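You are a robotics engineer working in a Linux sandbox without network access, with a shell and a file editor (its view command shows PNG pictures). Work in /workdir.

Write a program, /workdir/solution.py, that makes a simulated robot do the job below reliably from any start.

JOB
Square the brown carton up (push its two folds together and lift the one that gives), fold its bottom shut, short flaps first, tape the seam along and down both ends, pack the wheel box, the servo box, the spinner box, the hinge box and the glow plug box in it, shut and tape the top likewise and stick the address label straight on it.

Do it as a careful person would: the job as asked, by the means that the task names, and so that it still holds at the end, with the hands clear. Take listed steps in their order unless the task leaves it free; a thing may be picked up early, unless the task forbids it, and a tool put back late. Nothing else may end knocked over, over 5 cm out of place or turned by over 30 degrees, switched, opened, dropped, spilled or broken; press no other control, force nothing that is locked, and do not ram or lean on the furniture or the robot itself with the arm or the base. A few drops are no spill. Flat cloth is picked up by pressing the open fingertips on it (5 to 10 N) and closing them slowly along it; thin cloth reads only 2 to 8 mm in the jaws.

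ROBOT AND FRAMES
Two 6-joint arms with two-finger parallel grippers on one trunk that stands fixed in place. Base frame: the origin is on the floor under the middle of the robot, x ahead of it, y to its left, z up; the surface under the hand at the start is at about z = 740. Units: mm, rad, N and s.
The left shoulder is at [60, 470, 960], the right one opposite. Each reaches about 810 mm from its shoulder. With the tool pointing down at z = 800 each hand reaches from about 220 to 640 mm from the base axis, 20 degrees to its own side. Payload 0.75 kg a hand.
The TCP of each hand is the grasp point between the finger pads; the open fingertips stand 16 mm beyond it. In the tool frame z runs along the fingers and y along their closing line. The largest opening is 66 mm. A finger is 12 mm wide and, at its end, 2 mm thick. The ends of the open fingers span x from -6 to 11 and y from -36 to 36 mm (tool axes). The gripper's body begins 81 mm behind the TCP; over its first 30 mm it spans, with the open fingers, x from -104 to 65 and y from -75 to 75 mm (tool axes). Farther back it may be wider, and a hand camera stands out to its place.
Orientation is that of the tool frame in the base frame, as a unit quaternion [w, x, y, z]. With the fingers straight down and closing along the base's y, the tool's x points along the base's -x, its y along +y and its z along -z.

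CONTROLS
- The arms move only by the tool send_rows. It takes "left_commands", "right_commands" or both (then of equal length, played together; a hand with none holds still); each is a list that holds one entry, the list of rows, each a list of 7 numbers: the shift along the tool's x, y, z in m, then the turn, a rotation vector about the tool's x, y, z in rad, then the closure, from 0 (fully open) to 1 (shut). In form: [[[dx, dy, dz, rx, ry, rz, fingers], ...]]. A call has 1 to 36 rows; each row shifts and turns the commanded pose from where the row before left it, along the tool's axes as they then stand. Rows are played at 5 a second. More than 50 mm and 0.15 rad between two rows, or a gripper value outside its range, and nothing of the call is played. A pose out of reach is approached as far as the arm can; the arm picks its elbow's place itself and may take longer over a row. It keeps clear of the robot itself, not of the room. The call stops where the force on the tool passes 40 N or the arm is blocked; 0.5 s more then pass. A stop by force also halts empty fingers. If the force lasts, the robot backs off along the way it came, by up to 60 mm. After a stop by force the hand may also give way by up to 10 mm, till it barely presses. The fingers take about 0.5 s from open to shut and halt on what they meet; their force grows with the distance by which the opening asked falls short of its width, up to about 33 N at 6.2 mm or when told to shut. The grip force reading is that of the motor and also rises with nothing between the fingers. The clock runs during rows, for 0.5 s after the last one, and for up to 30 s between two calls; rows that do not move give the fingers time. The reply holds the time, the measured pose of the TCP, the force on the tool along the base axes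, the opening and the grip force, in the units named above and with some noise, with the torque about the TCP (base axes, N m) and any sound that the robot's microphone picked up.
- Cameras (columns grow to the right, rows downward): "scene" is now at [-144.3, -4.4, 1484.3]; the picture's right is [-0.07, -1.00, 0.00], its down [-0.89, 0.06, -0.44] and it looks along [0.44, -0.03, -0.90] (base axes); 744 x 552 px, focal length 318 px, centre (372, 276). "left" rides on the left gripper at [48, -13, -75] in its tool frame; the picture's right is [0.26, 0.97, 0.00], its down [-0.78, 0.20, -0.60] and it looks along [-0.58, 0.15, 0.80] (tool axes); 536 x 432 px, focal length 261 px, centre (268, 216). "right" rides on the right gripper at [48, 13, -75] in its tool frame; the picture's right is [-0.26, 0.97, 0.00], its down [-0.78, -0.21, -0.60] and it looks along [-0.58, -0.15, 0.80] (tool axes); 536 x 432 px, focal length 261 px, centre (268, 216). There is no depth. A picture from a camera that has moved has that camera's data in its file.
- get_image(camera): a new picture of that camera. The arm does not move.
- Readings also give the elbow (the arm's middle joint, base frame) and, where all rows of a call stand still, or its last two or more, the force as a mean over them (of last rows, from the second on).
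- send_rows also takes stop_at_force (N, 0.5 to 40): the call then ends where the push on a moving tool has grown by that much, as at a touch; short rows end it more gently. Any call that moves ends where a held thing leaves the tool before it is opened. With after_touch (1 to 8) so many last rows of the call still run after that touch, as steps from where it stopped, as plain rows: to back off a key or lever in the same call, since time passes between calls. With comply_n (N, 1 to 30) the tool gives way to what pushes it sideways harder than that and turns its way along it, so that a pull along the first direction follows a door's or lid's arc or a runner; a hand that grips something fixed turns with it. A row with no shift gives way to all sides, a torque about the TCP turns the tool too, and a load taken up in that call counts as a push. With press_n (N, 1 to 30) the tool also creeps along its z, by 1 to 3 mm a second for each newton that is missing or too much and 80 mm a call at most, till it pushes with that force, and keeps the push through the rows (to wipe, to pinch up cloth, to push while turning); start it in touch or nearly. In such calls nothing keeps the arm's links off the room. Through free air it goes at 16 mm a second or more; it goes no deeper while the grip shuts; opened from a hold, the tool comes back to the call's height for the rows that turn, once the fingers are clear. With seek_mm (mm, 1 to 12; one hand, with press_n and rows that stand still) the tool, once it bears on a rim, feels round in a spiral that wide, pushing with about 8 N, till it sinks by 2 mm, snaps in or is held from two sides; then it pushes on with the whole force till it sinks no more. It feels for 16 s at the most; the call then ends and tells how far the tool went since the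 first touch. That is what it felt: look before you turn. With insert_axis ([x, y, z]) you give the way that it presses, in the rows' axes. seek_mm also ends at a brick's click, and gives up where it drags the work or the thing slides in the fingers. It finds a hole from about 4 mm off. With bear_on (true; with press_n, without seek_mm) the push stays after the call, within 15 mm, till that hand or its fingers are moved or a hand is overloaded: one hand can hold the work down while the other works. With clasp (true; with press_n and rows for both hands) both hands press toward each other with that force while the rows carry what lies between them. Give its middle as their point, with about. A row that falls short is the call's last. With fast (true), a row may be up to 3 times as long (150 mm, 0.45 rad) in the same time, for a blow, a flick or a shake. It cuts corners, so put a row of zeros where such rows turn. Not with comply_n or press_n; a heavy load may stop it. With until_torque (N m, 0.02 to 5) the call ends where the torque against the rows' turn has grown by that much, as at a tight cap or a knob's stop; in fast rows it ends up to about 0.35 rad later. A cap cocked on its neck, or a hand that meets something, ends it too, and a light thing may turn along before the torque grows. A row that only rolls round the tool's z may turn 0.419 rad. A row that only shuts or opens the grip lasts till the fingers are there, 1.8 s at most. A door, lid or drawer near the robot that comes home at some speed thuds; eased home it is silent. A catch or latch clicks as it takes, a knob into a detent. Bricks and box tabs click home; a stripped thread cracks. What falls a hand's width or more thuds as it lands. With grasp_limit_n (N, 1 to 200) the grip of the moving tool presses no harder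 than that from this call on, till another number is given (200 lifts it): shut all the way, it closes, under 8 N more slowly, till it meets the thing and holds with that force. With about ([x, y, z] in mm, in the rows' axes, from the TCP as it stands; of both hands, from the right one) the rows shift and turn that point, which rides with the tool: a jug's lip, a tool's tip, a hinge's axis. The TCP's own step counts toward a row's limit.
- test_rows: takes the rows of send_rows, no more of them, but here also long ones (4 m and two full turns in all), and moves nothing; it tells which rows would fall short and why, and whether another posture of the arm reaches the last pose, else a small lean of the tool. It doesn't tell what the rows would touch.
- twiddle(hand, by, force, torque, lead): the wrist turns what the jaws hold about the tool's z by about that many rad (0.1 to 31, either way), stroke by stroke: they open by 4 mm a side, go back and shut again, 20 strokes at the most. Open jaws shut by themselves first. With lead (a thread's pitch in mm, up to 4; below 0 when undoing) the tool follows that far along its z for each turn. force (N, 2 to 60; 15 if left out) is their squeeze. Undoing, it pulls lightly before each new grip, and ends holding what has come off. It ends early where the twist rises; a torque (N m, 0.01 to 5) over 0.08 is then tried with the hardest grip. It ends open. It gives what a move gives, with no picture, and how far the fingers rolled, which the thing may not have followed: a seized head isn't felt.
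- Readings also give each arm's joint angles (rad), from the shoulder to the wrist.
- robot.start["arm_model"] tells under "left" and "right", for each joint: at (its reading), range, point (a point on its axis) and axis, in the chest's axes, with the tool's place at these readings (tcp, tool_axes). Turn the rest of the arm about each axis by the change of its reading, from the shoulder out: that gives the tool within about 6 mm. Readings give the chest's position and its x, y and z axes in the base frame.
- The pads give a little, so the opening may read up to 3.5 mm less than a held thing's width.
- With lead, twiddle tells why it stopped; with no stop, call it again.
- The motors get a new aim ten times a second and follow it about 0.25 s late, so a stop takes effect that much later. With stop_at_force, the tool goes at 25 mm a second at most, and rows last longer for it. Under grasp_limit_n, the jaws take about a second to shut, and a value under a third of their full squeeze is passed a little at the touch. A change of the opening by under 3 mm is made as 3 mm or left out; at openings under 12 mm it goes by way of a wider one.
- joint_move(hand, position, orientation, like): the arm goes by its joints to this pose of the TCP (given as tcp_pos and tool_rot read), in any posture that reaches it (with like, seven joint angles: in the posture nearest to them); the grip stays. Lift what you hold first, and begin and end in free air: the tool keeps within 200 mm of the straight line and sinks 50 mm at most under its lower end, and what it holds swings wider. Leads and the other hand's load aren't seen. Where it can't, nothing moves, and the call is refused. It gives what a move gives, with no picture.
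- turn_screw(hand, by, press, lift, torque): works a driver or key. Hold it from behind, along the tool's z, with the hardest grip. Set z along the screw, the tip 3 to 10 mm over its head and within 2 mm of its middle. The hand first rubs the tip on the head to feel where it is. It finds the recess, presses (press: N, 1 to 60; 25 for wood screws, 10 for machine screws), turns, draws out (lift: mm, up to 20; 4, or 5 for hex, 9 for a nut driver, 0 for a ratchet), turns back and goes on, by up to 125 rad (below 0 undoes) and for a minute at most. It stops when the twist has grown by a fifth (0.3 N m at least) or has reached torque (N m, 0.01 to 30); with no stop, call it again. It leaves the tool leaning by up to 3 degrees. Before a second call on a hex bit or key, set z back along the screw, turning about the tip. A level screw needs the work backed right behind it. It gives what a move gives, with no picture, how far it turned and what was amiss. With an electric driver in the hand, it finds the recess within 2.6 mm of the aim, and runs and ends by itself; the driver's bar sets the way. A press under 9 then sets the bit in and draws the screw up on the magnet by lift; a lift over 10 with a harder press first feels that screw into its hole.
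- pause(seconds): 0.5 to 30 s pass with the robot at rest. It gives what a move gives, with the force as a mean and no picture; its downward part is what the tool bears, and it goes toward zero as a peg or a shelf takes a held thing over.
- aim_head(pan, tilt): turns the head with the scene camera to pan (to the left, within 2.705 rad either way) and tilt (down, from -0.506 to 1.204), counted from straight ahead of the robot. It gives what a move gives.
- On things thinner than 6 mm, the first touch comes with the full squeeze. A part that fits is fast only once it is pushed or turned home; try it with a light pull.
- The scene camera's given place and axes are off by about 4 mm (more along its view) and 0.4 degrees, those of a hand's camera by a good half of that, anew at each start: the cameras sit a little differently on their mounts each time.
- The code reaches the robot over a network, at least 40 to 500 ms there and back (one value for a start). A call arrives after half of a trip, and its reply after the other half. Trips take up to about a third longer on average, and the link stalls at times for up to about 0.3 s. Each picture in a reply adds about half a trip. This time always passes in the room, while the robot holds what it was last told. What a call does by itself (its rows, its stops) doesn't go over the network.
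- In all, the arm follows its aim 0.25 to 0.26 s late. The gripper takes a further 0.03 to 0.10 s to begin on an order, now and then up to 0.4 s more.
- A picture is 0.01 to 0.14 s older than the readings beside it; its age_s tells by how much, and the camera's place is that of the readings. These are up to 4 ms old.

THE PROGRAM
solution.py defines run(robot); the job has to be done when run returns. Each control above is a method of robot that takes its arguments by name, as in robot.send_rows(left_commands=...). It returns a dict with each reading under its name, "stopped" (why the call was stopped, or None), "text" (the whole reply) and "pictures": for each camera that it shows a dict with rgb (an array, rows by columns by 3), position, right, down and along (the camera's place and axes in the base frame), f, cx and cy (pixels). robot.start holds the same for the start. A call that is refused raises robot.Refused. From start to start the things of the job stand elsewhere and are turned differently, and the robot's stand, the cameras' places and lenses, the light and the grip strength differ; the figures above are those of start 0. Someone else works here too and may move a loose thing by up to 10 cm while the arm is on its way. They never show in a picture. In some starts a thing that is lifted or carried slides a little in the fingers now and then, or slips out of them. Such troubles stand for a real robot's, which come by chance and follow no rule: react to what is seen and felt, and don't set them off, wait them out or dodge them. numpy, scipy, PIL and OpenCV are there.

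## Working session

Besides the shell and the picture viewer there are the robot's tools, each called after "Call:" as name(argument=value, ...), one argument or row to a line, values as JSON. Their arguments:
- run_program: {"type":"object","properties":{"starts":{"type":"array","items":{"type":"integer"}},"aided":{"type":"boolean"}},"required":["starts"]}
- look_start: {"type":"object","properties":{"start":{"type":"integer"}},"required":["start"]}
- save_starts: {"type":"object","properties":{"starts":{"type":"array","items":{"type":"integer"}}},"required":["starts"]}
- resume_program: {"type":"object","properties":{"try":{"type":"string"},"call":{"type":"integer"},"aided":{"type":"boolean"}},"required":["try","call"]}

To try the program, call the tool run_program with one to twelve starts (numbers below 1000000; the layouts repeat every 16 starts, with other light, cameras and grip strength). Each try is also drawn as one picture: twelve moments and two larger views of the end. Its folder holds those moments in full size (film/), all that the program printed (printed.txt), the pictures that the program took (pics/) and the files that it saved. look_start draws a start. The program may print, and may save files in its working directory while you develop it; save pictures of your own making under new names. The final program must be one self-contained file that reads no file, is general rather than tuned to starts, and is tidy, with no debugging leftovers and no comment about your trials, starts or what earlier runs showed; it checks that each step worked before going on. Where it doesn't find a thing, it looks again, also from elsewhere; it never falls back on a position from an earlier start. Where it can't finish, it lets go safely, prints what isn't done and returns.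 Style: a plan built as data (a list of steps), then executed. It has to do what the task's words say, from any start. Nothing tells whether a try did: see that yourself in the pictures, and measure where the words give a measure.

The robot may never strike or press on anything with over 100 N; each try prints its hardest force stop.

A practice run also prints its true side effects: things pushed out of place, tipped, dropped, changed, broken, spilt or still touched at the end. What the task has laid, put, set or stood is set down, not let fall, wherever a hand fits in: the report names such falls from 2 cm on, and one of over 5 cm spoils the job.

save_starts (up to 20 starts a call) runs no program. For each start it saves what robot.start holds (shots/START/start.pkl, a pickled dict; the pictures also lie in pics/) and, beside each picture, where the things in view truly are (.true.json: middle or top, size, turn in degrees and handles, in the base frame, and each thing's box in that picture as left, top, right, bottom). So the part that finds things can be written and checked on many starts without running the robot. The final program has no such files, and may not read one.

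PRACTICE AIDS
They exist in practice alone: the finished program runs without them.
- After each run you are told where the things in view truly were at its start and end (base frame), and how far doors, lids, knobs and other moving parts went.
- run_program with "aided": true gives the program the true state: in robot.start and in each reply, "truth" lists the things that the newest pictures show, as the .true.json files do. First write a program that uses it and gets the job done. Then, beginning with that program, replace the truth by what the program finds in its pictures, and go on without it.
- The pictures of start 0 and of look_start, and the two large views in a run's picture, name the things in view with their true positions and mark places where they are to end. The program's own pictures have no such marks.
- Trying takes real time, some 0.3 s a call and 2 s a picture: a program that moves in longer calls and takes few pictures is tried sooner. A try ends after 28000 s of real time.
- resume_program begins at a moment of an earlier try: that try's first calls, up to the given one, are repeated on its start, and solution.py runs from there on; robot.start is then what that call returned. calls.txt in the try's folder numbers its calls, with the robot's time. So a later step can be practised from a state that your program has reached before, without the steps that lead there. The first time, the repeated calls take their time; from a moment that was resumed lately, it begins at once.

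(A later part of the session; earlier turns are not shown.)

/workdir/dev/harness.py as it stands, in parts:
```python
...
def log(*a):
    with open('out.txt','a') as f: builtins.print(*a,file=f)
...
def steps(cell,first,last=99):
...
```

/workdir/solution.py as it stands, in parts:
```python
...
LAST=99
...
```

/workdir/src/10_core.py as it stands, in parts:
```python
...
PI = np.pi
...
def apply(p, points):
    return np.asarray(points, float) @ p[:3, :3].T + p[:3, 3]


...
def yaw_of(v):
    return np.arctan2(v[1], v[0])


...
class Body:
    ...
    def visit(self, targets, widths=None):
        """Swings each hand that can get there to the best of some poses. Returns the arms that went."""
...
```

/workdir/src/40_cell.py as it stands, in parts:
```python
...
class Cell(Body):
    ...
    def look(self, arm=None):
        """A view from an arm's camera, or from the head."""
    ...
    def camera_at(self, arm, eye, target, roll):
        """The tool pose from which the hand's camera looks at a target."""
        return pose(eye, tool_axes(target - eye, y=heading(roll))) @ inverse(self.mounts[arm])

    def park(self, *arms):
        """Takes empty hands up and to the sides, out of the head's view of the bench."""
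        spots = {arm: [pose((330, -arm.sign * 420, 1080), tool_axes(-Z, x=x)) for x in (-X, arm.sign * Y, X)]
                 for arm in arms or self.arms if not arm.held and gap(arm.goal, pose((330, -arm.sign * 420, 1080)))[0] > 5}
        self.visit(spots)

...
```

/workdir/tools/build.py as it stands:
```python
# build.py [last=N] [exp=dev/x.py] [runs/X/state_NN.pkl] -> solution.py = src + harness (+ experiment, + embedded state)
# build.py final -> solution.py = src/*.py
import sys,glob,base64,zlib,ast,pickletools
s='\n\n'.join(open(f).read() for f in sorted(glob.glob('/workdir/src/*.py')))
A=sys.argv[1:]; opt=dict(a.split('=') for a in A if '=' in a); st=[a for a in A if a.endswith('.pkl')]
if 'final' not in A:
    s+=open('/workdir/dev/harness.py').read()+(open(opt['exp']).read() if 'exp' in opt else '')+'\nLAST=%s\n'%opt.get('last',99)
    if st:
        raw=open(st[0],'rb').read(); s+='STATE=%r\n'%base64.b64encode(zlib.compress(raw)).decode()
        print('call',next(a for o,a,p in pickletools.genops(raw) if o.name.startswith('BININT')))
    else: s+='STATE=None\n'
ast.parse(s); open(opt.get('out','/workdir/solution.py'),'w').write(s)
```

```bash
cd /workdir; cat src/20_sight.py src/30_finders.py
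```

```text
# ---------------------------------------------------------------- pictures

class View:
    """A picture, where its camera truly was, and what stood in its way: balls (centres, radii) and boxes."""

    def __init__(self, picture, arm=None, balls=(np.zeros((0, 3)), np.zeros(0)), screens=(STAND,)):
        self.rgb = np.asarray(picture['rgb'], np.float32)
        self.focal, self.middle = picture['f'], vec(picture['cx'], picture['cy'])
        axes = Rotation.from_matrix(np.column_stack([picture['right'], picture['down'], picture['along']]))
        self.pose = self.told = pose(picture['position'], axes.as_matrix())
        self.arm, self.balls, self.screens = arm, balls, screens
        self.doubtful = np.zeros(self.rgb.shape[:2], np.float32)
        if arm:
            self.joints = arm.joints.copy()
            self.residue = inverse(arm.ideal(arm.joints)) @ arm.read_pose
            self.mount = inverse(arm.read_pose) @ self.told
            self.pose = self.placed(arm.errors)

    def placed(self, errors):
        """The camera's pose under a guess at its errors (those of its arm, if it rides on one)."""
        if not self.arm:
            return self.told @ pose(errors[:3], rot(errors[3:]))
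        mount = pose(self.mount[:3, 3] + errors[12:15], rot(errors[15:18]) @ self.mount[:3, :3])
        return self.arm.true(self.joints, errors) @ self.residue @ mount

    @property
    def eye(self):
        return self.pose[:3, 3]

    def project(self, points, camera=None):
        local = apply(inverse(self.pose if camera is None else camera), points)
        return local[..., :2] / np.maximum(local[..., 2:], 1) * self.focal + self.middle

    def onto(self, pixel, height):
        """The point at some height that shows in a pixel."""
        ray = self.pose[:3, :3] @ np.r_[(pixel - self.middle) / self.focal, 1]
        return self.eye + ray * (height - self.eye[2]) / ray[2]

    def sees(self, points, margin=4):
        """Which points lie inside the picture and are not hidden."""
        pixels = self.project(points)
        inside = ((pixels > margin) & (pixels < vec(*self.rgb.shape[1::-1]) - margin)).all(-1)
        centres, radii = self.balls[0] - self.eye, self.balls[1]
        far = norm(points - self.eye, axis=-1, keepdims=True)
        depth = (points - self.eye) / far @ centres.T
        square = (centres ** 2).sum(1)
        blocked = (depth > 0) & (depth < far) & (square - depth ** 2 < radii ** 2) & (square > 2 * radii ** 2)
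        return inside & ~blocked.any(-1) & ~self.screened(points) & (self.sample(pixels, self.doubtful) < 0.5)

    def screened(self, points):
        hidden = np.zeros(points.shape[:-1], bool)
        for frame, half in self.screens:
            eye = apply(inverse(frame), self.eye)
            rays = apply(inverse(frame), points) - eye + 1e-9
            low, high = (-half - 3 - eye) / rays, (half + 3 - eye) / rays
            enter, leave = np.minimum(low, high).max(-1), np.maximum(low, high).min(-1)
            hidden |= (enter < leave) & (enter > 0) & (enter < 1)
        return hidden

    def sample(self, pixels, image):
        """The image's values at an array of pixel places; zero outside it."""
        places = np.float32(np.clip(pixels - 0.5, -9, 9999)).reshape(1, -1, 2)
        parts = [cv2.remap(image, places[:, i:i + 30000], None, cv2.INTER_LINEAR)[0]
                 for i in range(0, places.shape[1], 30000)]
        return np.concatenate(parts or [image[0, :0]]).reshape(pixels.shape[:-1] + image.shape[2:])

    def at(self, points, image):
        return self.sample(self.project(points), image)

    def covered_by(self, solids, margin=0):
        """1 for the pixels on which convex solids fall, or within some pixels of them."""
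        mask = np.zeros(self.rgb.shape[:2], np.uint8)
        for pixels in np.clip(self.project(solids), -5000, 5000):
            cv2.fillConvexPoly(mask, cv2.convexHull(np.int32(pixels)), 1)
        return cv2.dilate(mask, np.ones((2 * margin + 1,) * 2, np.uint8))

    def profiles(self, pixels, normals, offsets, image):
        """The image along short lines through the pixels, smoothed a little across them."""
        lines = pixels[:, None] + normals[:, None] * offsets[..., None]
        return sum(self.sample(lines + k * normals[:, None, ::-1] * (1, -1), image) for k in (-1, 0, 1)) / 3

    def balance(self, grey):
        """Works out colour measures, given the colour that the bare bench has in this camera."""
        red, green, blue = np.moveaxis(cv2.GaussianBlur(self.rgb, (0, 0), 0.6) / np.float32(grey), 2, 0)
        self.light = (red + green + blue) / 3
        a, b = red - (green + blue) / 2, 0.866 * (green - blue)
        self.hue, self.saturation = deg(np.arctan2(b, a)), np.hypot(a, b) / (self.light + 0.08)
        return self

    def tint(self, hue, spread, low, high):
        """0 to 1 for each pixel: how far its saturation goes from low to high, if it is near a hue (degrees)."""
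        off = np.abs(wrap(self.hue - hue, 360))
        return np.float32(ramp(self.saturation, low, high) * ramp(off, 1.3 * spread, 0.7 * spread))


def ramp(values, low, high):
    return np.clip((values - low) / (high - low), 0, 1)


def peaks(scores, offsets):
    """For each row of scores, the offset of its peak and the score there (zero if the peak is at an end)."""
    rows, best = np.arange(len(scores)), scores.argmax(1)
    k = np.clip(best, 1, len(offsets) - 2)
    a, b, c = (scores[rows, k + d] for d in (-1, 0, 1))
    share = np.clip(0.5 * (a - c) / np.minimum(a - 2 * b + c, -1e-6), -1, 1)
    return offsets[k] + share * (offsets[1] - offsets[0]), np.where(best == k, b, 0)


def grid(xs, ys, z=0):
    return np.array([(x, y, z) for x in xs for y in ys], float)


def on_bench(x, y, yaw):
    return pose((x, y, BENCH), rot_z(yaw))


def plan_of(frame):
    return vec(*frame[:2, 3], yaw_of(frame[:3, 0]))


# ---------------------------------------------------------------- fitting shapes to pictures
# A shape is an array of convex solids, each given by its corners.

SIGNS = np.array([(x, y, z) for x in (-1, 1) for y in (-1, 1) for z in (-1, 1)], float)


def cuboid(low, high):
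    return (vec(*high) + low + SIGNS * (vec(*high) - low)) / 2


def outline(view, shape, count=150):
    """Points along a shape's outline, as weights on its corners, and the outward normals in the picture."""
    pixels = view.project(shape).reshape(-1, 2)
    hulls = [k * len(solid) + cv2.convexHull(np.float32(solid), returnPoints=False).ravel()
             for k, solid in enumerate(pixels.reshape(len(shape), -1, 2))]
    starts, ends = np.concatenate(hulls), np.concatenate([np.roll(hull, -1) for hull in hulls])
    runs = pixels[ends] - pixels[starts]
    lengths = norm(runs, axis=1) + 1e-9
    normals = runs[:, ::-1] * (1, -1) / lengths[:, None]
    spacing = max(1.5, cv2.arcLength(cv2.convexHull(np.float32(pixels)), True) / count)
    counts = np.round(lengths / spacing).astype(int)
    edge = np.repeat(np.arange(len(counts)), counts)
    share = np.concatenate([(np.arange(n) + 0.5) / max(n, 1) for n in counts])
    weights = np.zeros((len(edge), len(pixels)))
    weights[np.arange(len(edge)), starts[edge]], weights[np.arange(len(edge)), ends[edge]] = 1 - share, share
    beside = view.project(weights @ shape.reshape(-1, 3)) + 0.2 * normals[edge]
    beyond = beside @ normals.T - (pixels[starts] * normals).sum(1)
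    firsts = np.cumsum([0] + [len(hull) for hull in hulls[:-1]])
    free = (np.maximum.reduceat(beyond, firsts, axis=1) > 0).all(1)
    return weights[free], normals[edge][free]


def search(view, image, shape, frame, reach, yaws, step):
    """Shifts (by up to reach) and turns a shape's frame to where the image best shows it. Returns frame and score."""
    steps = np.arange(-reach, reach + 1e-6, step)
    shifts = grid(steps, steps)
    best = frame, 0
    for yaw in yaws:
        trial = turned(frame, yaw * Z, frame[:3, 3])
        weights, normals = outline(view, apply(trial, shape), 70)
        points = weights @ apply(trial, shape).reshape(-1, 3)
        out = 1.2 * step * normals @ view.pose[:3, :2].T
        places = points + shifts[:, None]
        falls = view.at(places - out, image) - view.at(places + out, image)
        scores = (falls * ~view.screened(places + out)).mean(1) if len(points) else np.zeros(1)
        if scores.max() > best[1]:
            best = shifted(trial, shifts[scores.argmax()]), scores.max()
    return best


def edges_in(image):
    """A marker that finds where an image falls off near a shape's outline."""
    def mark(view, shape, reach):
        weights, normals = outline(view, shape)
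        seen = view.sees(weights @ shape.reshape(-1, 3))
        weights, normals = weights[seen], normals[seen]
        if not seen.any():
            return weights, normals, normals, 0
        pixels = view.project(weights @ shape.reshape(-1, 3))
        offsets = np.arange(-reach - 2.5, reach + 2.51, 0.5)
        kernel = np.float32([[1, 2, 3, 3, 2, 0, -2, -3, -3, -2, -1]]) / 11
        falls = cv2.filter2D(view.profiles(pixels, normals, offsets, image), -1, kernel)[:, 5:-5]
        shift, fall = peaks(falls - 0.1 * (offsets[5:-5] / reach) ** 2, offsets[5:-5])
        pixels = pixels + normals * shift[:, None]
        inner, outer = (view.sample(pixels + k * normals, view.light) for k in (-3, 3))
        found = (fall > 0.25) & (inner > 0) & (outer > 0)
        return weights[found], normals[found], pixels[found], seen.sum()
    return mark


def adjust(sights, model, guess, spread, reaches):
    """Fits values so that shapes match pictures. A sight is a view and a marker; model(values) gives a camera pose
    and a shape for each. Returns the values and, for each sight, how many marks agree and how many were in sight."""
    steps = np.zeros(len(guess))
    for reach in reaches:
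        marks = []
        for (view, marker), (camera, shape) in zip(sights, model(guess + steps * spread)):
            view.pose = camera
            marks.append(marker(view, shape, reach))

        def misses(trial):
            placed = model(guess + trial * spread)
            return [((view.project(weights @ shape.reshape(-1, 3), camera) - pixels) * normals).sum(1)
                    for (view, _), (camera, shape), (weights, normals, pixels, _) in zip(sights, placed, marks)]

        def softened(trial):
            miss, scale = np.concatenate(misses(trial)), max(0.8, reach / 5)
            return np.r_[np.sign(miss) * scale * np.sqrt(np.log1p((miss / scale) ** 2)), 1.5 * trial]

        steps = least_squares(softened, steps, max_nfev=6).x
    return guess + steps * spread, np.array([((np.abs(miss) < 1.5).sum(), mark[3])
                                             for miss, mark in zip(misses(steps), marks)])


def fit(pictures, shape, guess, spread, reaches=(8, 5, 3, 3)):
    """Fits the values of a shape to (view, image) pairs. Returns them and the share of its outline borne out."""
    def model(values):
        solids = shape(values)
        return [(view.pose, solids) for view, _ in pictures]

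    sights = [(view, edges_in(image)) for view, image in pictures]
    values, counts = adjust(sights, model, vec(*guess), vec(*spread), reaches)
    return values, counts[:, 0].sum() / max(30, counts[:, 1].sum())


# ---------------------------------------------------------------- the carton
# Its frame lies in the middle of the walls: x along the seam, z toward the flaps that are worked on.

LENGTH, WIDTH, CARD = 220.0, 150.0, 3.5
LONG_HINGE, SHORT_HINGE, FLAP = 51.0, 47.0, 75.0
LYING = np.column_stack([Y, -Z, -X])
FLAT = rad(2)


def carton_shape(corner=PI / 2, upper=(0, 0, 0, 0), lower=(0, 0, 0, 0)):
    """Walls and flaps (on the sides +y, -x, -y, +x), each flap folded inward by its angle."""
    long, short = LENGTH * X, WIDTH * heading(corner)
    corners = np.array([long + short, short - long, -long - short, long - short]) / 2
    slabs = []
    for k in range(4):
        a, b = corners[k], corners[(k + 1) % 4]
        along, hinge = unit(b - a), SHORT_HINGE if k % 2 else LONG_HINGE
        out = vec(along[1], -along[0], 0)
        slabs.append((a - hinge * Z, b - a, 2 * hinge * Z, CARD * out))
        for up, angle in ((Z, upper[k]), (-Z, lower[k])):
            c, s = np.cos(angle), np.sin(angle)
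            slabs.append((a + hinge * up + 2 * along, b - a - 4 * along, FLAP * (c * up - s * out),
                          CARD * (c * out + s * up)))
    slabs = np.array(slabs)
    return slabs[:, :1] + (SIGNS + 1) / 2 @ slabs[:, 1:]


def lying(x, y, yaw, corner):
    """The frame of the carton as it lies on its front wall, bottom flaps toward the robot."""
    return on_bench(x, y, yaw) @ pose((CARD + WIDTH / 2 * np.sin(corner)) * Z, LYING)


def cardlike(view):
    return view.tint(35, 22, 0.08, 0.3) * np.float32(ramp(view.saturation, 0.92, 0.72))


class Carton:
    """A state of the carton: its stance ('lying', 'bottom up' or 'upright'), its place (x, y, yaw), the angle at its
    corners, and how far the flaps at its upper end are folded inward."""

    def __init__(self, stance, plan, corner=PI / 2, flaps=(0, 0, 0, 0)):
        self.stance, self.plan, self.corner, self.flaps = stance, vec(*plan), corner, vec(*flaps)
        self.base = on_bench(*plan)
        height = LONG_HINGE + (1 if stance == 'upright' else FLAP)
        self.frame = lying(*plan, corner) if stance == 'lying' else shifted(self.base, height * Z)
        self.solids = carton_shape(corner, flaps, [PI / 2 if stance == 'upright' else 0] * 4)
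        self.shape = apply(self.frame, self.solids)
        self.support = 0

    def but(self, **changes):
        return Carton(**{'stance': self.stance, 'plan': self.plan, 'corner': self.corner, 'flaps': self.flaps, **changes})

    @property
    def bounds(self):
        return block(self.solids.min((0, 1)), self.solids.max((0, 1)), self.frame)

    def fitted(self, view):
        """The like state that fits a picture best, with the share of its outline that the picture bears out."""
        def state(values):
            return Carton(self.stance, values[:3], values[3], values[4:])

        give = [0.002] * 5 if self.corner <= FLAT else [0.15] + [0.03] * 4 if self.stance == 'lying' else [0.08] + [0.25] * 4
        values, support = fit([(view, cardlike(view))], lambda v: state(v).shape,
                              np.r_[self.plan, self.corner, self.flaps], [15, 15, 0.15] + give, (10, 6, 4, 3))
        found = state(values).but(corner=self.corner) if self.corner <= FLAT else state(values)
        found.support = support
        return found

    def sought(self, view):
        """The same, for a carton that may have been moved."""
        rough, _ = search(view, cv2.blur(cardlike(view), (5, 5)), apply(inverse(self.base), self.shape), self.base,
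                          140, rad(np.arange(-48, 49, 6)), 7)
        return self.but(plan=plan_of(rough)).fitted(view)


def find_carton(view, likely):
    """The carton's state in a picture, given the states that it is likely to be in, or None."""
    found = max((guess.fitted(view) for guess in likely), key=lambda state: state.support)
    if found.support < 0.75:
        found = max([found] + [guess.sought(view) for guess in likely], key=lambda state: state.support)
    return found if found.support > 0.6 else None


# ---------------------------------------------------------------- the mat, by which all cameras are calibrated

MAT_HALF, LINE_HALF = vec(142, 207, 0), vec(140.7, 205.7, 0)
MAT = cuboid(-MAT_HALF, MAT_HALF)[None]
LINE = np.vstack([grid((-1, 1), np.linspace(-0.96, 0.96, 44)), grid(np.linspace(-0.95, 0.95, 30), (-1, 1))])
ARM_ERRORS = np.r_[0.02, 0.015, 0.015, 0.05, 0.04, 0.04, [4] * 3, [0.004] * 3, [2] * 3, [0.003] * 3]
HEAD_ERRORS = vec(4, 4, 7, 0.006, 0.006, 0.006)


def bluish(view):
    return view.tint(215, 40, 0.1, 0.3)


def white_line(view, points, reach):
    """A marker that finds the mat's white line near the points where it is expected."""
    inward = -np.trunc(LINE) @ rot_z(yaw_of(points[1] - points[0]) - PI / 2).T
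    pixels = view.project(points)
    runs = view.project(points + np.cross(inward, Z)) - pixels
    normals = runs[:, ::-1] * (1, -1) / (norm(runs, axis=1, keepdims=True) + 1e-9)
    scale = ((view.project(points + inward) - pixels) * normals).sum(1, keepdims=True)
    normals, beside = normals * np.sign(scale), np.maximum(2, 2.5 * np.abs(scale))
    offsets = np.arange(-reach, reach + 0.1, 0.5)
    on, inner, outer = (view.profiles(pixels, normals, offsets + k * beside, view.light) for k in (0, 1, -1))
    on_mat = view.profiles(pixels, normals, offsets + 1.6 * beside, bluish(view)) > 0.5
    shift, height = peaks((2 * on - inner - outer) / (on + 0.05) * on_mat * (on > np.maximum(inner, outer)), offsets)
    seen = view.sees(points, -reach)
    found = (height > 0.15) & seen
    return np.eye(len(points))[found], normals[found], (pixels + normals * shift[:, None])[found], seen.sum()


def bench_grey(views):
    """The colour of the bare bench in some views of one camera."""
    spots = grid(range(250, 600, 12), range(-650, 500, 12), BENCH)
    colours = np.vstack([view.at(spots, view.rgb)[view.sees(spots)] for view in views])
    colours = colours[np.ptp(colours, axis=1) < 0.2 * colours.mean(1)]
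    if len(colours) < 30:
        raise Trouble('a camera does not see the bench')
    light = colours.mean(1)
    return colours[(light >= np.percentile(light, 45)) & (light <= np.percentile(light, 75))].mean(0)


def find_mat(view):
    """The mat's rough frame in a picture of the head camera."""
    covered = np.maximum(bluish(view), 0.5 * cardlike(view))
    rough, _ = search(view, cv2.blur(covered, (5, 5)), MAT, on_bench(440, -80, 0), 220, rad(np.arange(-12, 13, 3)), 7)
    plan, support = fit([(view, bluish(view))], lambda p: apply(on_bench(*p), MAT), plan_of(rough), (30, 30, 0.1))
    if support < 0.15:
        raise Trouble('the packing mat is not to be seen')
    return on_bench(*plan)


def calibrate(views, mat, flat):
    """Fits the errors of all cameras and both arms so that the mat's line and the flat carton fall where the views
    show them. Returns the mat's frame, the errors by camera, and by camera how many marks agree."""
    shape, names = carton_shape(FLAT), [view.arm.side if view.arm else 'scene' for view in views]

    def split(values):
        return {'scene': values[6:12], 'left': values[12:30], 'right': values[30:]}

    def model(values):
        line, carton = apply(on_bench(*values[:3]), LINE * LINE_HALF), apply(lying(*values[3:6], FLAT), shape)
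        cameras = [view.placed(split(values)[name]) for view, name in zip(views, names)]
        return [(camera, part) for camera in cameras for part in (line, carton)]

    sights = [(view, marker) for view in views for marker in (white_line, edges_in(cardlike(view)))]
    values, counts = adjust(sights, model, np.r_[plan_of(mat), flat, np.zeros(42)],
                            np.r_[[10, 10, 0.02] * 2, HEAD_ERRORS, ARM_ERRORS, ARM_ERRORS], (32, 20, 10, 5, 3))
    agreeing = {name: counts[np.repeat(names, 2) == name, 0].sum() for name in set(names)}
    return on_bench(*values[:3]), split(values), agreeing
# ---------------------------------------------------------------- the boxes, the tape gun and the label

BOXES = {'hinge box': (vec(58, 40, 20), 45), 'glow plug box': (vec(56, 36, 22), 3), 'wheel box': (vec(92, 50, 26), 138),
         'servo box': (vec(62, 45, 30), 223), 'spinner box': (vec(56, 42, 40), 20)}  # size and hue

# The gun's frame lies in its handle: x toward the roller, y toward the roll, z up as it lies on the bench.
ROLL_MIDDLE = vec(131, 27.3, 0)
ROLL = np.array([[ROLL_MIDDLE + 53.3 * heading(a) + z * Z for a in np.arange(32) * PI / 16 for z in (-25, 23)]])
HANDLE = np.array([[(x, s * y, k * z) for x in (-56, 70) for s in (1, -1) for k in (1, -1)
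                    for y, z in ((10.5, 11.4), (6.5, 16.4))]])
GUN_HEIGHT = 29.0

# The label's frame lies in its middle, x toward its printed header.
LABEL_HALF, FEEDER_HEIGHT = vec(57, 38, 0), 74.0
LABEL_WHITE = cuboid((-57, -38, 0), (42.5, 38, 0))[None]
FEEDER = cuboid((-24, -58, -FEEDER_HEIGHT), (84, 58, -1.5))[None]


def densest(view, image, region, height, blur):
    """Where in a region (frame, half sizes) an image is fullest at some height over the bench, and how full."""
    frame, half = region
    xs, ys = (np.arange(-h, h + 1, 3) for h in half)
    points = apply(frame, grid(xs, ys)).reshape(len(xs), len(ys), 3) * (1, 1, 0) + (BENCH + height) * Z
    plan = cv2.GaussianBlur(view.at(points, image) * view.sees(points), (0, 0), blur / 3)
    return points.reshape(-1, 3)[plan.argmax()], plan.max()


def filled(view, image, middle, radius):
    """The convex patch that the image's marks span within some distance of a point, and its middle at that height."""
    patch = np.zeros(image.shape, np.uint8)
    size = view.focal * radius / ((middle - view.eye) @ view.pose[:3, 2])
    cv2.circle(patch, view.project(middle).astype(int).tolist(), int(size), 1, -1)
    _, parts, stats, _ = cv2.connectedComponentsWithStats(patch * (image > 0.5))
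    areas = stats[1:, cv2.CC_STAT_AREA]
    patch[:] = 0
    if len(areas):
        large = np.isin(parts, 1 + np.flatnonzero(areas > 0.1 * areas.max()))
        cv2.fillConvexPoly(patch, cv2.convexHull(cv2.findNonZero(np.uint8(large))), 1)
        middle = view.onto(np.argwhere(patch).mean(0)[::-1] + 0.5, middle[2])
    return cv2.GaussianBlur(np.float32(patch), (0, 0), 0.7), middle


def find_box(view, name, region, mat):
    """A box's frame on the bench and its size as it lies (length, width, height), or None."""
    size, hue = BOXES[name]
    image = view.tint(hue, 8, 0.28, 0.42) if hue < 90 else view.tint(hue, 20, 0.18, 0.3)
    if hue > 200:
        on_mat = (view.covered_by(apply(mat, MAT * 1.04), 4) > 0) & (image > 0.5)
        if on_mat.any():
            image[on_mat & (view.saturation < 1.45 * min(np.median(view.saturation[on_mat]), 0.45))] = 0
    middle, fullness = densest(view, image, region, size[2] * 0.7, 14)
    if fullness < 0.12:
        return None
    middle = filled(view, image, middle, 0.8 * norm(size))[1]
    image, middle = filled(view, image, middle, 0.5 * norm(size) + 18)
    results = []
    for order, handicap in (((0, 1, 2), 0), ((0, 2, 1), 0.15), ((1, 2, 0), 0.15)):
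        lie = size[list(order)]
        shape = cuboid(lie * (-0.5, -0.5, 0), lie * (0.5, 0.5, 1))[None]
        rough, _ = search(view, image, shape, on_bench(*middle[:2], 0), 21, rad(np.arange(0, 180, 10)), 3)
        plan, support = fit([(view, image)], lambda p: apply(on_bench(*p), shape), plan_of(rough), (10, 10, 0.2), (6, 3))
        results.append((support - handicap, on_bench(*plan), lie))
        if results[0][0] > 0.75:
            break
    support, frame, lie = max(results, key=lambda result: result[0])
    return (frame, lie) if support > 0.45 else None


def gun_sights(view):
    return [(view, edges_in(view.tint(31, 9, 0.5, 0.75))), (view, edges_in(view.tint(217, 18, 0.15, 0.4)))]


def find_gun(view, region):
    """The frame of the tape gun as it lies on the bench, or None."""
    hub, fullness = densest(view, view.tint(217, 18, 0.45, 0.65), region, 52, 24)
    if fullness < 0.4:
        return None
    blue, yaws = view.tint(217, 18, 0.2, 0.4), rad(np.arange(-180, 180, 3))
    frames = [tool_at(hub - 23 * Z, rot_z(yaw), ROLL_MIDDLE) for yaw in yaws]
    spine = np.array([apply(frame, grid(range(-40, 61, 5), [0], 14)) for frame in frames])
    rough = plan_of(frames[np.argmax((view.at(spine, blue) * view.sees(spine)).sum(1))])

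    def model(plan):
        frame = shifted(on_bench(*plan), GUN_HEIGHT * Z)
        return [(view.pose, apply(frame, ROLL)), (view.pose, apply(frame, HANDLE))]

    plan, counts = adjust(gun_sights(view), model, rough, vec(20, 20, 0.1), (16, 8, 4, 3) if view.arm else (5, 3, 2))
    if (counts[:, 0] < np.maximum(0.35 * counts[:, 1], 12)).any():
        return None
    return shifted(on_bench(*plan), GUN_HEIGHT * Z)


def whitish(view):
    return np.float32(ramp(view.light, 1.05, 1.55) * ramp(view.saturation, 0.3, 0.2))


def find_label(view, region):
    """The frame of the label as it lies on its feeder, or None."""
    dark, white = np.float32(ramp(view.light, 0.9, 0.6)), whitish(view)
    size = int(view.focal * 16 / norm(region[0][:3, 3] - view.eye)) // 2 * 2 + 1
    white = cv2.morphologyEx(white, cv2.MORPH_CLOSE, np.ones((size, size), np.uint8))
    middle, fullness = densest(view, white, region, FEEDER_HEIGHT, 24)
    if fullness < 0.5:
        return None
    rough, _ = search(view, white, LABEL_WHITE, pose(middle), 36, rad(np.arange(-36, 37, 4)), 3)

    def model(plan):
        frame = shifted(on_bench(*plan), FEEDER_HEIGHT * Z)
        return [(view.pose, apply(frame, LABEL_WHITE)), (view.pose, apply(frame, FEEDER))]

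    sights = [(view, edges_in(white)), (view, edges_in(dark))]
    plan, counts = adjust(sights, model, plan_of(rough), vec(10, 10, 0.1), (8, 4, 3) if view.arm else (4, 2))
    return shifted(on_bench(*plan), FEEDER_HEIGHT * Z) if counts[0, 0] > max(0.6 * counts[0, 1], 20) else None
```

```bash
cd /workdir; cat > dev/x4.py <<'EOF'
def peek(cell,arm,eye,target):
    eye,target=apply(cell.carton.frame,eye),apply(cell.carton.frame,target); az=yaw_of(target-eye)
    try:
        if cell.visit({arm:[cell.camera_at(arm,eye,target,az+r) for r in(0,PI,.5,-.5,2.5,-2.5,1.5,-1.5)]},{arm:66}): cell.look(arm)
        else: log('no peek',eye)
        cell.park(arm)
    except Trouble: pass
def experiment(cell,number):
    if not steps(cell,number,LAST) or LAST<99: return
    peek(cell,cell.left,(290,-20,110),(110,0,10)); peek(cell,cell.right,(-260,70,130),(-110,0,10))
EOF
python3 tools/build.py exp=dev/x4.py; time tools/dryall 2>&1 | tail -20
```

```text
##### 10 mat (515, -135) gun [ 473. -575. -0.]
2 way push_on_the_folds r {facing: 1, skew: -15, offset: -34} cost 9.6 slack 0.52 q5 0.73 q3 1.84 {label: -2}
3 way push_on_the_folds r {facing: 1, skew: -15, offset: -34} cost 9.6 slack 0.52 q5 0.73 q3 1.84 {label: -2}
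4 way lift_by_the_flap r {tilt: 15, lag: 17, swerve: 10, facing: -1} cost 9.3 slack 0.44 q5 0.30 q3 0.64 {}
14 way grasp_of_a_box l {quarter: 0} cost 9.4 slack 0.31 q5 1.24 q3 0.97 {carton: -10}
23 way work_with_the_label r {side: 1, facing: 1, tilt: 28, swerve: -15} cost 9.4 slack 0.19 q5 0.39 q3 1.18 {}
 sim 621s cpu 18s
##### 11 mat (415, -85) gun [ 362. -543. 0.1]
 sim 589s cpu 19s
##### 12 mat (515, -85) gun [ 466. -527. 0.]
15 way carrying_aside l {quarter: 0, pitch: 30, skew: -18, roll: 14, spot: ([588., 377., -2.])} cost 9.9 slack 0.12 q5 0.78 q3 0.82 {}
23 way work_with_the_label r {side: 1, facing: 1, tilt: 28, swerve: -15} cost 10.0 slack 0.19 q5 0.32 q3 1.18 {}
 sim 623s cpu 17s
##### 13 mat (415, -85) gun [ 362. -543. 0.1]
 sim 574s cpu 18s
##### 14 mat (515, -35) gun [ 468. -486. 0.1]
23 way work_with_the_label r {side: 1, facing: 1, tilt: 28, swerve: -15} cost 10.2 slack 0.19 q5 0.32 q3 1.18 {}
 sim 580s cpu 16s
##### 15 mat (465, 15) gun [ 412. -443. 0.1]
 sim 555s cpu 17s
real	2m38.476s
user	5m12.445s
sys	0m1.239s
```

```bash
cd /workdir; python3 tools/build.py exp=dev/x4.py; tail -5 solution.py
```

```text
    if not steps(cell,number,LAST) or LAST<99: return
    peek(cell,cell.left,(290,-20,110),(110,0,10)); peek(cell,cell.right,(-260,70,130),(-110,0,10))

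LAST=99
STATE=None
```

Call:
run_program(
  starts=[0,1,3,4,5,6,8,9,10,12,14,15],
  aided=true,
)

```text
start 0: the program ran to its end; ended at 85 s after 38 calls; force stops 0; side effects: none; picture: runs/064_start0/film.png
truly, at the start (base frame, mm): brown carton middle [302.0, -146.0, 742.0], turned -88.0 degrees; wheel box middle [402.0, 163.0, 753.0], turned -169.0 degrees; brown carton inside top [258.0, -148.0, 818.0], turned -88.0 degrees; servo box middle [503.0, 120.0, 755.0], turned 91.0 degrees; spinner box middle [289.0, 248.0, 760.0], turned 21.0 degrees; hinge box middle [450.0, 313.0, 750.0], turned 109.0 degrees; glow plug box middle [306.0, 113.0, 751.0], turned -99.0 degrees; address label middle [481.0, -459.0, 815.0], turned -98.0 degrees; brown carton left wall middle [301.0, -111.0, 748.0], turned to 2.0 degrees (shut 90.0, open 0.0); brown carton left top flap middle [386.0, -109.0, 748.0], turned to 0.0 degrees (shut 90.0, open 0.0); brown carton front top flap middle [391.0, -143.0, 742.0], turned to 0.0 degrees (shut 90.0, open 0.0); carton leaflet middle [577.0, -165.0, 885.0], turned -90.0 degrees; brown carton left bottom flap middle [216.0, -114.0, 748.0], turned to 0.0 degrees (shut 90.0, open 0.0); brown carton front bottom flap middle [213.0, -149.0, 742.0], turned to 0.0 degrees (shut 90.0, open 0.0); brown carton back wall middle [307.0, -296.0, 751.0], turned to 178.0 degrees (shut 90.0, open 0.0); brown carton back top flap middle [396.0, -293.0, 751.0], turned to 0.0 degrees (shut 90.0, open 0.0)
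truly, at the end (base frame, mm): brown carton middle [302.0, -146.0, 742.0], turned -88.0 degrees; wheel box middle [402.0, 163.0, 753.0], turned -169.0 degrees; brown carton inside top [258.0, -148.0, 818.0], turned -88.0 degrees; servo box middle [503.0, 120.0, 755.0], turned 91.0 degrees; spinner box middle [289.0, 248.0, 760.0], turned 21.0 degrees; hinge box middle [450.0, 313.0, 750.0], turned 109.0 degrees; glow plug box middle [306.0, 113.0, 751.0], turned -99.0 degrees; address label middle [481.0, -459.0, 815.0], turned -98.0 degrees; brown carton back wall middle [307.0, -296.0, 751.0], turned to 178.0 degrees (shut 90.0, open 0.0); label feeder middle [507.0, -462.0, 777.0], turned -98.0 degrees; brown carton back top flap middle [396.0, -293.0, 751.0], turned to 0.0 degrees (shut 90.0, open 0.0); brown carton back bottom flap middle [218.0, -299.0, 751.0], turned to 0.0 degrees (shut 90.0, open 0.0); blue tape gun middle [399.0, -647.0, 769.0], turned 13.0 degrees; carton leaflet middle [577.0, -165.0, 885.0], turned -90.0 degrees; brown carton front top flap middle [391.0, -143.0, 742.0], turned to 0.0 degrees (shut 90.0, open 0.0); brown carton front bottom flap middle [213.0, -149.0, 742.0], turned to 0.0 degrees (shut 90.0, open 0.0)
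truly, parts that move: brown carton left wall turns from 90 (shut) to 0 (open) degrees: 2 at the start, 2 to 2 on the way, 2 at the end; brown carton left top flap turns from 90 (shut) to 0 (open) degrees: 0 at the start, 0 to 0 on the way, 0 at the end; brown carton front top flap turns from 90 (shut) to 0 (open) degrees: 0 at the start, 0 to 0 on the way, 0 at the end; brown carton left bottom flap turns from 90 (shut) to 0 (open) degrees: 0 at the start, 0 to 0 on the way, 0 at the end; brown carton front bottom flap turns from 90 (shut) to 0 (open) degrees: 0 at the start, 0 to 0 on the way, 0 at the end; brown carton back wall turns from 90 (shut) to 0 (open) degrees: 178 at the start, 178 to 178 on the way, 178 at the end; brown carton back top flap turns from 90 (shut) to 0 (open) degrees: 0 at the start, 0 to 0 on the way, 0 at the end; brown carton back bottom flap turns from 90 (shut) to 0 (open) degrees: 0 at the start, 0 to 0 on the way, 0 at the end

start 1: the program ran to its end; ended at 934 s after 378 calls; force stops 0; side effects: none; picture: runs/064_start1/film.png
truly, at the start (base frame, mm): brown carton middle [390.0, -51.0, 742.0], turned -84.0 degrees; wheel box middle [320.0, 283.0, 753.0], turned -15.0 degrees; brown carton inside top [345.0, -56.0, 818.0], turned -84.0 degrees; servo box middle [311.0, 160.0, 755.0], turned -8.0 degrees; spinner box middle [396.0, 377.0, 760.0], turned -131.0 degrees; hinge box middle [572.0, 258.0, 750.0], turned -97.0 degrees; glow plug box middle [588.0, 356.0, 751.0], turned 1.0 degrees; address label middle [580.0, -358.0, 815.0], turned -95.0 degrees; brown carton left bottom flap middle [301.0, -25.0, 748.0], turned to 0.0 degrees (shut 90.0, open 0.0); brown carton front bottom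 flap middle [301.0, -61.0, 742.0], turned to 0.0 degrees (shut 90.0, open 0.0); brown carton left wall middle [386.0, -16.0, 748.0], turned to 2.0 degrees (shut 90.0, open 0.0); brown carton back bottom flap middle [318.0, -210.0, 751.0], turned to 0.0 degrees (shut 90.0, open 0.0); brown carton back wall middle [406.0, -200.0, 751.0], turned to 178.0 degrees (shut 90.0, open 0.0); brown carton left top flap middle [470.0, -7.0, 748.0], turned to 0.0 degrees (shut 90.0, open 0.0); brown carton front top flap middle [478.0, -41.0, 742.0], turned to 0.0 degrees (shut 90.0, open 0.0); carton leaflet middle [627.0, -65.0, 885.0], turned -90.0 degrees
truly, at the end (base frame, mm): brown carton middle [440.0, -40.0, 792.0], turned -48.0 degrees; address label middle [362.0, -116.0, 845.0], turned 42.0 degrees; brown carton right top flap middle [432.0, -150.0, 839.0], turned to 90.0 degrees (shut 90.0, open 0.0); brown carton back top flap middle [358.0, -122.0, 843.0], turned to 90.1 degrees (shut 90.0, open 0.0); brown carton back wall middle [329.0, -147.0, 793.0], turned to 92.5 degrees (shut 90.0, open 0.0); brown carton right wall middle [459.0, -177.0, 793.0], turned to 87.5 degrees (shut 90.0, open 0.0); blue tape gun middle [368.0, -675.0, 769.0], turned 8.0 degrees; label feeder middle [606.0, -360.0, 777.0], turned -95.0 degrees; brown carton front top flap middle [411.0, -66.0, 843.0], turned to 90.3 degrees (shut 90.0, open 0.0)
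truly, parts that move: brown carton left bottom flap turns from 90 (shut) to 0 (open) degrees: 0 at the start, -0.5 to 151.2 on the way, 89.7 at the end; brown carton front bottom flap turns from 90 (shut) to 0 (open) degrees: 0 at the start, -1.5 to 89.9 on the way, 89.9 at the end; brown carton left wall turns from 90 (shut) to 0 (open) degrees: 2 at the start, 2 to 135 on the way, 87.5 at the end; brown carton back bottom flap turns from 90 (shut) to 0 (open) degrees: 0 at the start, -3.6 to 90.3 on the way, 89.9 at the end; brown carton back wall turns from 90 (shut) to 0 (open) degrees: 178 at the start, 45 to 178 on the way, 92.5 at the end; brown carton left top flap turns from 90 (shut) to 0 (open) degrees: 0 at the start, -1.1 to 148.3 on the way, 90 at the end; brown carton front top flap turns from 90 (shut) to 0 (open) degrees: 0 at the start, -40.4 to 90.3 on the way, 90.3 at the end; brown carton back top flap turns from 90 (shut) to 0 (open) degrees: 0 at the start, -44.9 to 90.3 on the way, 90.1 at the end

start 3: the program ran to its end; ended at 178 s after 89 calls; force stops 0; side effects: none; picture: runs/064_start3/film.png
truly, at the start (base frame, mm): brown carton middle [470.0, 40.0, 742.0], turned -90.0 degrees; wheel box middle [616.0, 362.0, 753.0], turned 79.0 degrees; brown carton inside top [425.0, 40.0, 818.0], turned -90.0 degrees; servo box middle [493.0, 215.0, 755.0], turned 139.0 degrees; spinner box middle [625.0, 265.0, 760.0], turned 112.0 degrees; hinge box middle [492.0, 381.0, 750.0], turned 158.0 degrees; glow plug box middle [406.0, 411.0, 751.0], turned 104.0 degrees; address label middle [605.0, -325.0, 815.0], turned -90.0 degrees; brown carton back bottom flap middle [381.0, -110.0, 751.0], turned to 0.0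 degrees (shut 90.0, open 0.0); brown carton front bottom flap middle [381.0, 40.0, 742.0], turned to 0.0 degrees (shut 90.0, open 0.0); brown carton back wall middle [470.0, -110.0, 751.0], turned to 178.0 degrees (shut 90.0, open 0.0); brown carton left bottom flap middle [385.0, 75.0, 748.0], turned to 0.0 degrees (shut 90.0, open 0.0); brown carton left wall middle [470.0, 75.0, 748.0], turned to 2.0 degrees (shut 90.0, open 0.0); brown carton back top flap middle [559.0, -110.0, 751.0], turned to 0.0 degrees (shut 90.0, open 0.0); brown carton front top flap middle [559.0, 40.0, 742.0], turned to 0.0 degrees (shut 90.0, open 0.0); brown carton left top flap middle [555.0, 75.0, 748.0], turned to 0.0 degrees (shut 90.0, open 0.0)
truly, at the end (base frame, mm): brown carton middle [340.0, -5.0, 866.0], turned -44.0 degrees; wheel box middle [616.0, 362.0, 753.0], turned 79.0 degrees; brown carton inside top [394.0, 49.0, 911.0], turned -44.0 degrees; servo box middle [514.0, 231.0, 755.0], turned 143.0 degrees; spinner box middle [625.0, 265.0, 760.0], turned 112.0 degrees; hinge box middle [492.0, 381.0, 750.0], turned 158.0 degrees; glow plug box middle [406.0, 411.0, 751.0], turned 104.0 degrees; address label middle [605.0, -325.0, 815.0], turned -90.0 degrees; brown carton left bottom flap middle [322.0, 118.0, 951.0], turned to 3.7 degrees (shut 90.0, open 0.0); brown carton left wall middle [321.0, 120.0, 866.0], turned to 82.2 degrees (shut 90.0, open 0.0); blue tape gun middle [504.0, -468.0, 769.0], turned 5.0 degrees; brown carton back bottom flap middle [462.0, 90.0, 955.0], turned to -1.2 degrees (shut 90.0, open 0.0); brown carton back wall middle [461.0, 89.0, 866.0], turned to 97.8 degrees (shut 90.0, open 0.0); brown carton left top flap middle [321.0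, 120.0, 782.0], turned to 0.0 degrees (shut 90.0, open 0.0); brown carton front bottom flap middle [340.0, -6.0, 955.0], turned to -1.1 degrees (shut 90.0, open 0.0); brown carton right bottom flap middle [480.0, -36.0, 951.0], turned to 1.5 degrees (shut 90.0, open 0.0)
truly, parts that move: brown carton back bottom flap turns from 90 (shut) to 0 (open) degrees: 0 at the start, -4.9 to 5 on the way, -1.2 at the end; brown carton front bottom flap turns from 90 (shut) to 0 (open) degrees: 0 at the start, -1.2 to 0.4 on the way, -1.1 at the end; brown carton back wall turns from 90 (shut) to 0 (open) degrees: 178 at the start, 45 to 178 on the way, 97.8 at the end; brown carton left bottom flap turns from 90 (shut) to 0 (open) degrees: 0 at the start, -0.4 to 3.7 on the way, 3.7 at the end; brown carton left wall turns from 90 (shut) to 0 (open) degrees: 2 at the start, 2 to 135 on the way, 82.2 at the end; brown carton back top flap turns from 90 (shut) to 0 (open) degrees: 0 at the start, 0 to 0.2 on the way, 0.2 at the end; brown carton front top flap turns from 90 (shut) to 0 (open) degrees: 0 at the start, 0 to 0.1 on the way, 0.1 at the end; brown carton left top flap turns from 90 (shut) to 0 (open) degrees: 0 at the start, 0 to 0 on the way, 0 at the end

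start 4: the program ran to its end; ended at 254 s after 106 calls; force stops 0; side effects: none; picture: runs/064_start4/film.png
truly, at the start (base frame, mm): brown carton middle [433.0, -78.0, 742.0], turned -78.0 degrees; wheel box middle [517.0, 237.0, 753.0], turned -26.0 degrees; brown carton inside top [389.0, -87.0, 818.0], turned -78.0 degrees; servo box middle [351.0, 334.0, 755.0], turned -36.0 degrees; spinner box middle [432.0, 138.0, 760.0], turned -70.0 degrees; hinge box middle [639.0, 247.0, 750.0], turned 92.0 degrees; glow plug box middle [549.0, 136.0, 751.0], turned 101.0 degrees; address label middle [528.0, -418.0, 815.0], turned -77.0 degrees; brown carton front bottom flap middle [346.0, -96.0, 742.0], turned to 0.0 degrees (shut 90.0, open 0.0); brown carton left bottom flap middle [342.0, -61.0, 748.0], turned to 0.0 degrees (shut 90.0, open 0.0); brown carton back bottom flap middle [376.0, -243.0, 751.0], turned to 0.0 degrees (shut 90.0, open 0.0); brown carton left wall middle [426.0, -43.0, 748.0], turned to 2.0 degrees (shut 90.0, open 0.0); brown carton back wall middle [463.0, -225.0, 751.0], turned to 178.0 degrees (shut 90.0, open 0.0); brown carton left top flap middle [509.0, -26.0, 748.0], turned to 0.0 degrees (shut 90.0, open 0.0); brown carton front top flap middle [520.0, -60.0, 742.0], turned to 0.0 degrees (shut 90.0, open 0.0); brown carton back top flap middle [550.0, -207.0, 751.0], turned to 0.0 degrees (shut 90.0, open 0.0)
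truly, at the end (base frame, mm): brown carton middle [334.0, -110.0, 866.0], turned 1.0 degrees; wheel box middle [517.0, 237.0, 753.0], turned -26.0 degrees; brown carton inside top [332.0, -33.0, 911.0], turned 1.0 degrees; servo box middle [351.0, 334.0, 755.0], turned -36.0 degrees; spinner box middle [449.0, 329.0, 760.0], turned -44.0 degrees; hinge box middle [639.0, 247.0, 750.0], turned 92.0 degrees; glow plug box middle [563.0, 330.0, 751.0], turned 118.0 degrees; address label middle [528.0, -418.0, 815.0], turned -77.0 degrees; brown carton front bottom flap middle [334.0, -112.0, 955.0], turned to -3.0 degrees (shut 90.0, open 0.0); label feeder middle [553.0, -412.0, 777.0], turned -77.0 degrees; brown carton back bottom flap middle [379.0, 38.0, 955.0], turned to -1.3 degrees (shut 90.0, open 0.0); brown carton left bottom flap middle [248.0, -39.0, 951.0], turned to 6.1 degrees (shut 90.0, open 0.0); brown carton right bottom flap middle [465.0, -34.0, 951.0], turned to 5.1 degrees (shut 90.0, open 0.0); brown carton front top flap middle [334.0, -110.0, 778.0], turned to 0.4 degrees (shut 90.0, open 0.0); blue tape gun middle [562.0, -589.0, 769.0], turned 6.0 degrees; brown carton back wall middle [379.0, 37.0, 866.0], turned to 108.8 degrees (shut 90.0, open 0.0)
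truly, parts that move: brown carton front bottom flap turns from 90 (shut) to 0 (open) degrees: 0 at the start, -3 to 0.8 on the way, -3 at the end; brown carton left bottom flap turns from 90 (shut) to 0 (open) degrees: 0 at the start, 0 to 6.1 on the way, 6.1 at the end; brown carton back bottom flap turns from 90 (shut) to 0 (open) degrees: 0 at the start, -4.3 to 4.7 on the way, -1.3 at the end; brown carton left wall turns from 90 (shut) to 0 (open) degrees: 2 at the start, 2 to 135 on the way, 65 at the end; brown carton back wall turns from 90 (shut) to 0 (open) degrees: 178 at the start, 45 to 178 on the way, 108.8 at the end; brown carton left top flap turns from 90 (shut) to 0 (open) degrees: 0 at the start, 0 to 0 on the way, 0 at the end; brown carton front top flap turns from 90 (shut) to 0 (open) degrees: 0 at the start, 0 to 0.4 on the way, 0.4 at the end; brown carton back top flap turns from 90 (shut) to 0 (open) degrees: 0 at the start, -0.1 to 0.2 on the way, -0.1 at the end

start 5: the program ran to its end; ended at 215 s after 94 calls; force stops 3, the hardest at 40 N; side effects: none; picture: runs/064_start5/film.png
truly, at the start (base frame, mm): brown carton middle [363.0, -101.0, 742.0], turned -84.0 degrees; wheel box middle [461.0, 102.0, 753.0], turned -90.0 degrees; brown carton inside top [318.0, -105.0, 818.0], turned -84.0 degrees; servo box middle [334.0, 187.0, 755.0], turned 63.0 degrees; spinner box middle [586.0, 213.0, 760.0], turned 110.0 degrees; hinge box middle [451.0, 233.0, 750.0], turned 142.0 degrees; glow plug box middle [338.0, 284.0, 751.0], turned 51.0 degrees; address label middle [497.0, -424.0, 815.0], turned -90.0 degrees; brown carton left wall middle [359.0, -66.0, 748.0], turned to 2.0 degrees (shut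 90.0, open 0.0); brown carton left bottom flap middle [275.0, -75.0, 748.0], turned to 0.0 degrees (shut 90.0, open 0.0); brown carton front bottom flap middle [274.0, -110.0, 742.0], turned to 0.0 degrees (shut 90.0, open 0.0); brown carton back wall middle [378.0, -250.0, 751.0], turned to 178.0 degrees (shut 90.0, open 0.0); brown carton back bottom flap middle [290.0, -259.0, 751.0], turned to 0.0 degrees (shut 90.0, open 0.0); brown carton left top flap middle [444.0, -57.0, 748.0], turned to 0.0 degrees (shut 90.0, open 0.0); brown carton front top flap middle [451.0, -91.0, 742.0], turned to 0.0 degrees (shut 90.0, open 0.0); brown carton back top flap middle [467.0, -240.0, 751.0], turned to 0.0 degrees (shut 90.0, open 0.0)
truly, at the end (base frame, mm): brown carton middle [347.0, -121.0, 742.0], turned -81.0 degrees; wheel box middle [509.0, 328.0, 753.0], turned -68.0 degrees; brown carton inside top [303.0, -128.0, 818.0], turned -81.0 degrees; servo box middle [288.0, 373.0, 755.0], turned 83.0 degrees; spinner box middle [586.0, 213.0, 760.0], turned 110.0 degrees; hinge box middle [451.0, 233.0, 750.0], turned 142.0 degrees; glow plug box middle [338.0, 284.0, 751.0], turned 51.0 degrees; address label middle [497.0, -427.0, 815.0], turned -89.0 degrees; brown carton back bottom flap middle [282.0, -283.0, 751.0], turned to -0.1 degrees (shut 90.0, open 0.0); label feeder middle [523.0, -427.0, 777.0], turned -89.0 degrees; brown carton back wall middle [369.0, -269.0, 751.0], turned to 178.0 degrees (shut 90.0, open 0.0); brown carton back top flap middle [457.0, -256.0, 751.0], turned to 0.3 degrees (shut 90.0, open 0.0); blue tape gun middle [442.0, -608.0, 769.0], turned 7.0 degrees; brown carton front bottom flap middle [259.0, -134.0, 742.0],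 turned to 0.4 degrees (shut 90.0, open 0.0)
truly, parts that move: brown carton left wall turns from 90 (shut) to 0 (open) degrees: 2 at the start, 2 to 2.6 on the way, 2 at the end; brown carton left bottom flap turns from 90 (shut) to 0 (open) degrees: 0 at the start, 0 to 0 on the way, -0 at the end; brown carton front bottom flap turns from 90 (shut) to 0 (open) degrees: 0 at the start, 0 to 0.4 on the way, 0.4 at the end; brown carton back wall turns from 90 (shut) to 0 (open) degrees: 178 at the start, 177.4 to 178 on the way, 178 at the end; brown carton back bottom flap turns from 90 (shut) to 0 (open) degrees: 0 at the start, -0.2 to 0 on the way, -0.1 at the end; brown carton left top flap turns from 90 (shut) to 0 (open) degrees: 0 at the start, 0 to 0.1 on the way, 0.1 at the end; brown carton front top flap turns from 90 (shut) to 0 (open) degrees: 0 at the start, 0 to 0.3 on the way, 0.3 at the end; brown carton back top flap turns from 90 (shut) to 0 (open) degrees: 0 at the start, 0 to 0.3 on the way, 0.3 at the end

start 6: the program ran to its end; ended at 168 s after 95 calls; force stops 3, the hardest at 40 N; side effects: none; picture: runs/064_start6/film.png
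truly, at the start (base frame, mm): brown carton middle [406.0, -128.0, 742.0], turned -71.0 degrees; wheel box middle [417.0, 308.0, 753.0], turned -128.0 degrees; brown carton inside top [364.0, -143.0, 818.0], turned -71.0 degrees; servo box middle [466.0, 154.0, 755.0], turned -146.0 degrees; spinner box middle [543.0, 48.0, 760.0], turned -139.0 degrees; hinge box middle [659.0, 112.0, 750.0], turned 92.0 degrees; glow plug box middle [433.0, 55.0, 751.0], turned 72.0 degrees; address label middle [645.0, -468.0, 815.0], turned -93.0 degrees; brown carton back wall middle [455.0, -269.0, 751.0], turned to 178.0 degrees (shut 90.0, open 0.0); brown carton back bottom flap middle [372.0, -299.0, 751.0], turned to 0.0 degrees (shut 90.0, open 0.0); brown carton back top flap middle [539.0, -240.0, 751.0], turned to 0.0 degrees (shut 90.0, open 0.0); carton leaflet middle [677.0, -165.0, 885.0], turned -90.0 degrees; brown carton left top flap middle [475.0, -67.0, 748.0], turned to 0.0 degrees (shut 90.0, open 0.0); brown carton left wall middle [394.0, -95.0, 748.0], turned to 2.0 degrees (shut 90.0, open 0.0); brown carton front bottom flap middle [322.0, -157.0, 742.0], turned to 0.0 degrees (shut 90.0, open 0.0); brown carton front top flap middle [490.0, -99.0, 742.0], turned to 0.0 degrees (shut 90.0, open 0.0)
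truly, at the end (base frame, mm): brown carton middle [398.0, -106.0, 742.0], turned -70.0 degrees; wheel box middle [417.0, 308.0, 753.0], turned -128.0 degrees; brown carton inside top [356.0, -121.0, 818.0], turned -70.0 degrees; servo box middle [339.0, 362.0, 755.0], turned -128.0 degrees; spinner box middle [536.0, 232.0, 760.0], turned -124.0 degrees; hinge box middle [659.0, 112.0, 750.0], turned 92.0 degrees; glow plug box middle [537.0, 344.0, 751.0], turned 104.0 degrees; address label middle [645.0, -468.0, 815.0], turned -93.0 degrees; brown carton back bottom flap middle [366.0, -277.0, 751.0], turned to 0.3 degrees (shut 90.0, open 0.0); brown carton back wall middle [450.0, -246.0, 751.0], turned to 178.0 degrees (shut 90.0, open 0.0); brown carton right top flap middle [542.0, -250.0, 744.0], turned to 0.0 degrees (shut 90.0, open 0.0); brown carton back top flap middle [533.0, -215.0, 751.0], turned to 0.1 degrees (shut 90.0, open 0.0); brown carton front bottom flap middle [314.0, -137.0, 742.0], turned to 0.1 degrees (shut 90.0, open 0.0)
truly, parts that move: brown carton back wall turns from 90 (shut) to 0 (open) degrees: 178 at the start, 176.8 to 178 on the way, 178 at the end; brown carton back bottom flap turns from 90 (shut) to 0 (open) degrees: 0 at the start, 0 to 0.3 on the way, 0.3 at the end; brown carton back top flap turns from 90 (shut) to 0 (open) degrees: 0 at the start, 0 to 0.1 on the way, 0.1 at the end; brown carton left top flap turns from 90 (shut) to 0 (open) degrees: 0 at the start, 0 to 0.4 on the way, 0.4 at the end; brown carton left wall turns from 90 (shut) to 0 (open) degrees: 2 at the start, 2 to 3.2 on the way, 2 at the end; brown carton front bottom flap turns from 90 (shut) to 0 (open) degrees: 0 at the start, 0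 to 0.1 on the way, 0.1 at the end; brown carton front top flap turns from 90 (shut) to 0 (open) degrees: 0 at the start, 0 to 0 on the way, 0 at the end; brown carton left bottom flap turns from 90 (shut) to 0 (open) degrees: 0 at the start, 0 to 0.3 on the way, 0.3 at the end

start 8: the program ran to its end; ended at 222 s after 107 calls; force stops 3, the hardest at 40 N; side effects: none; picture: runs/064_start8/film.png
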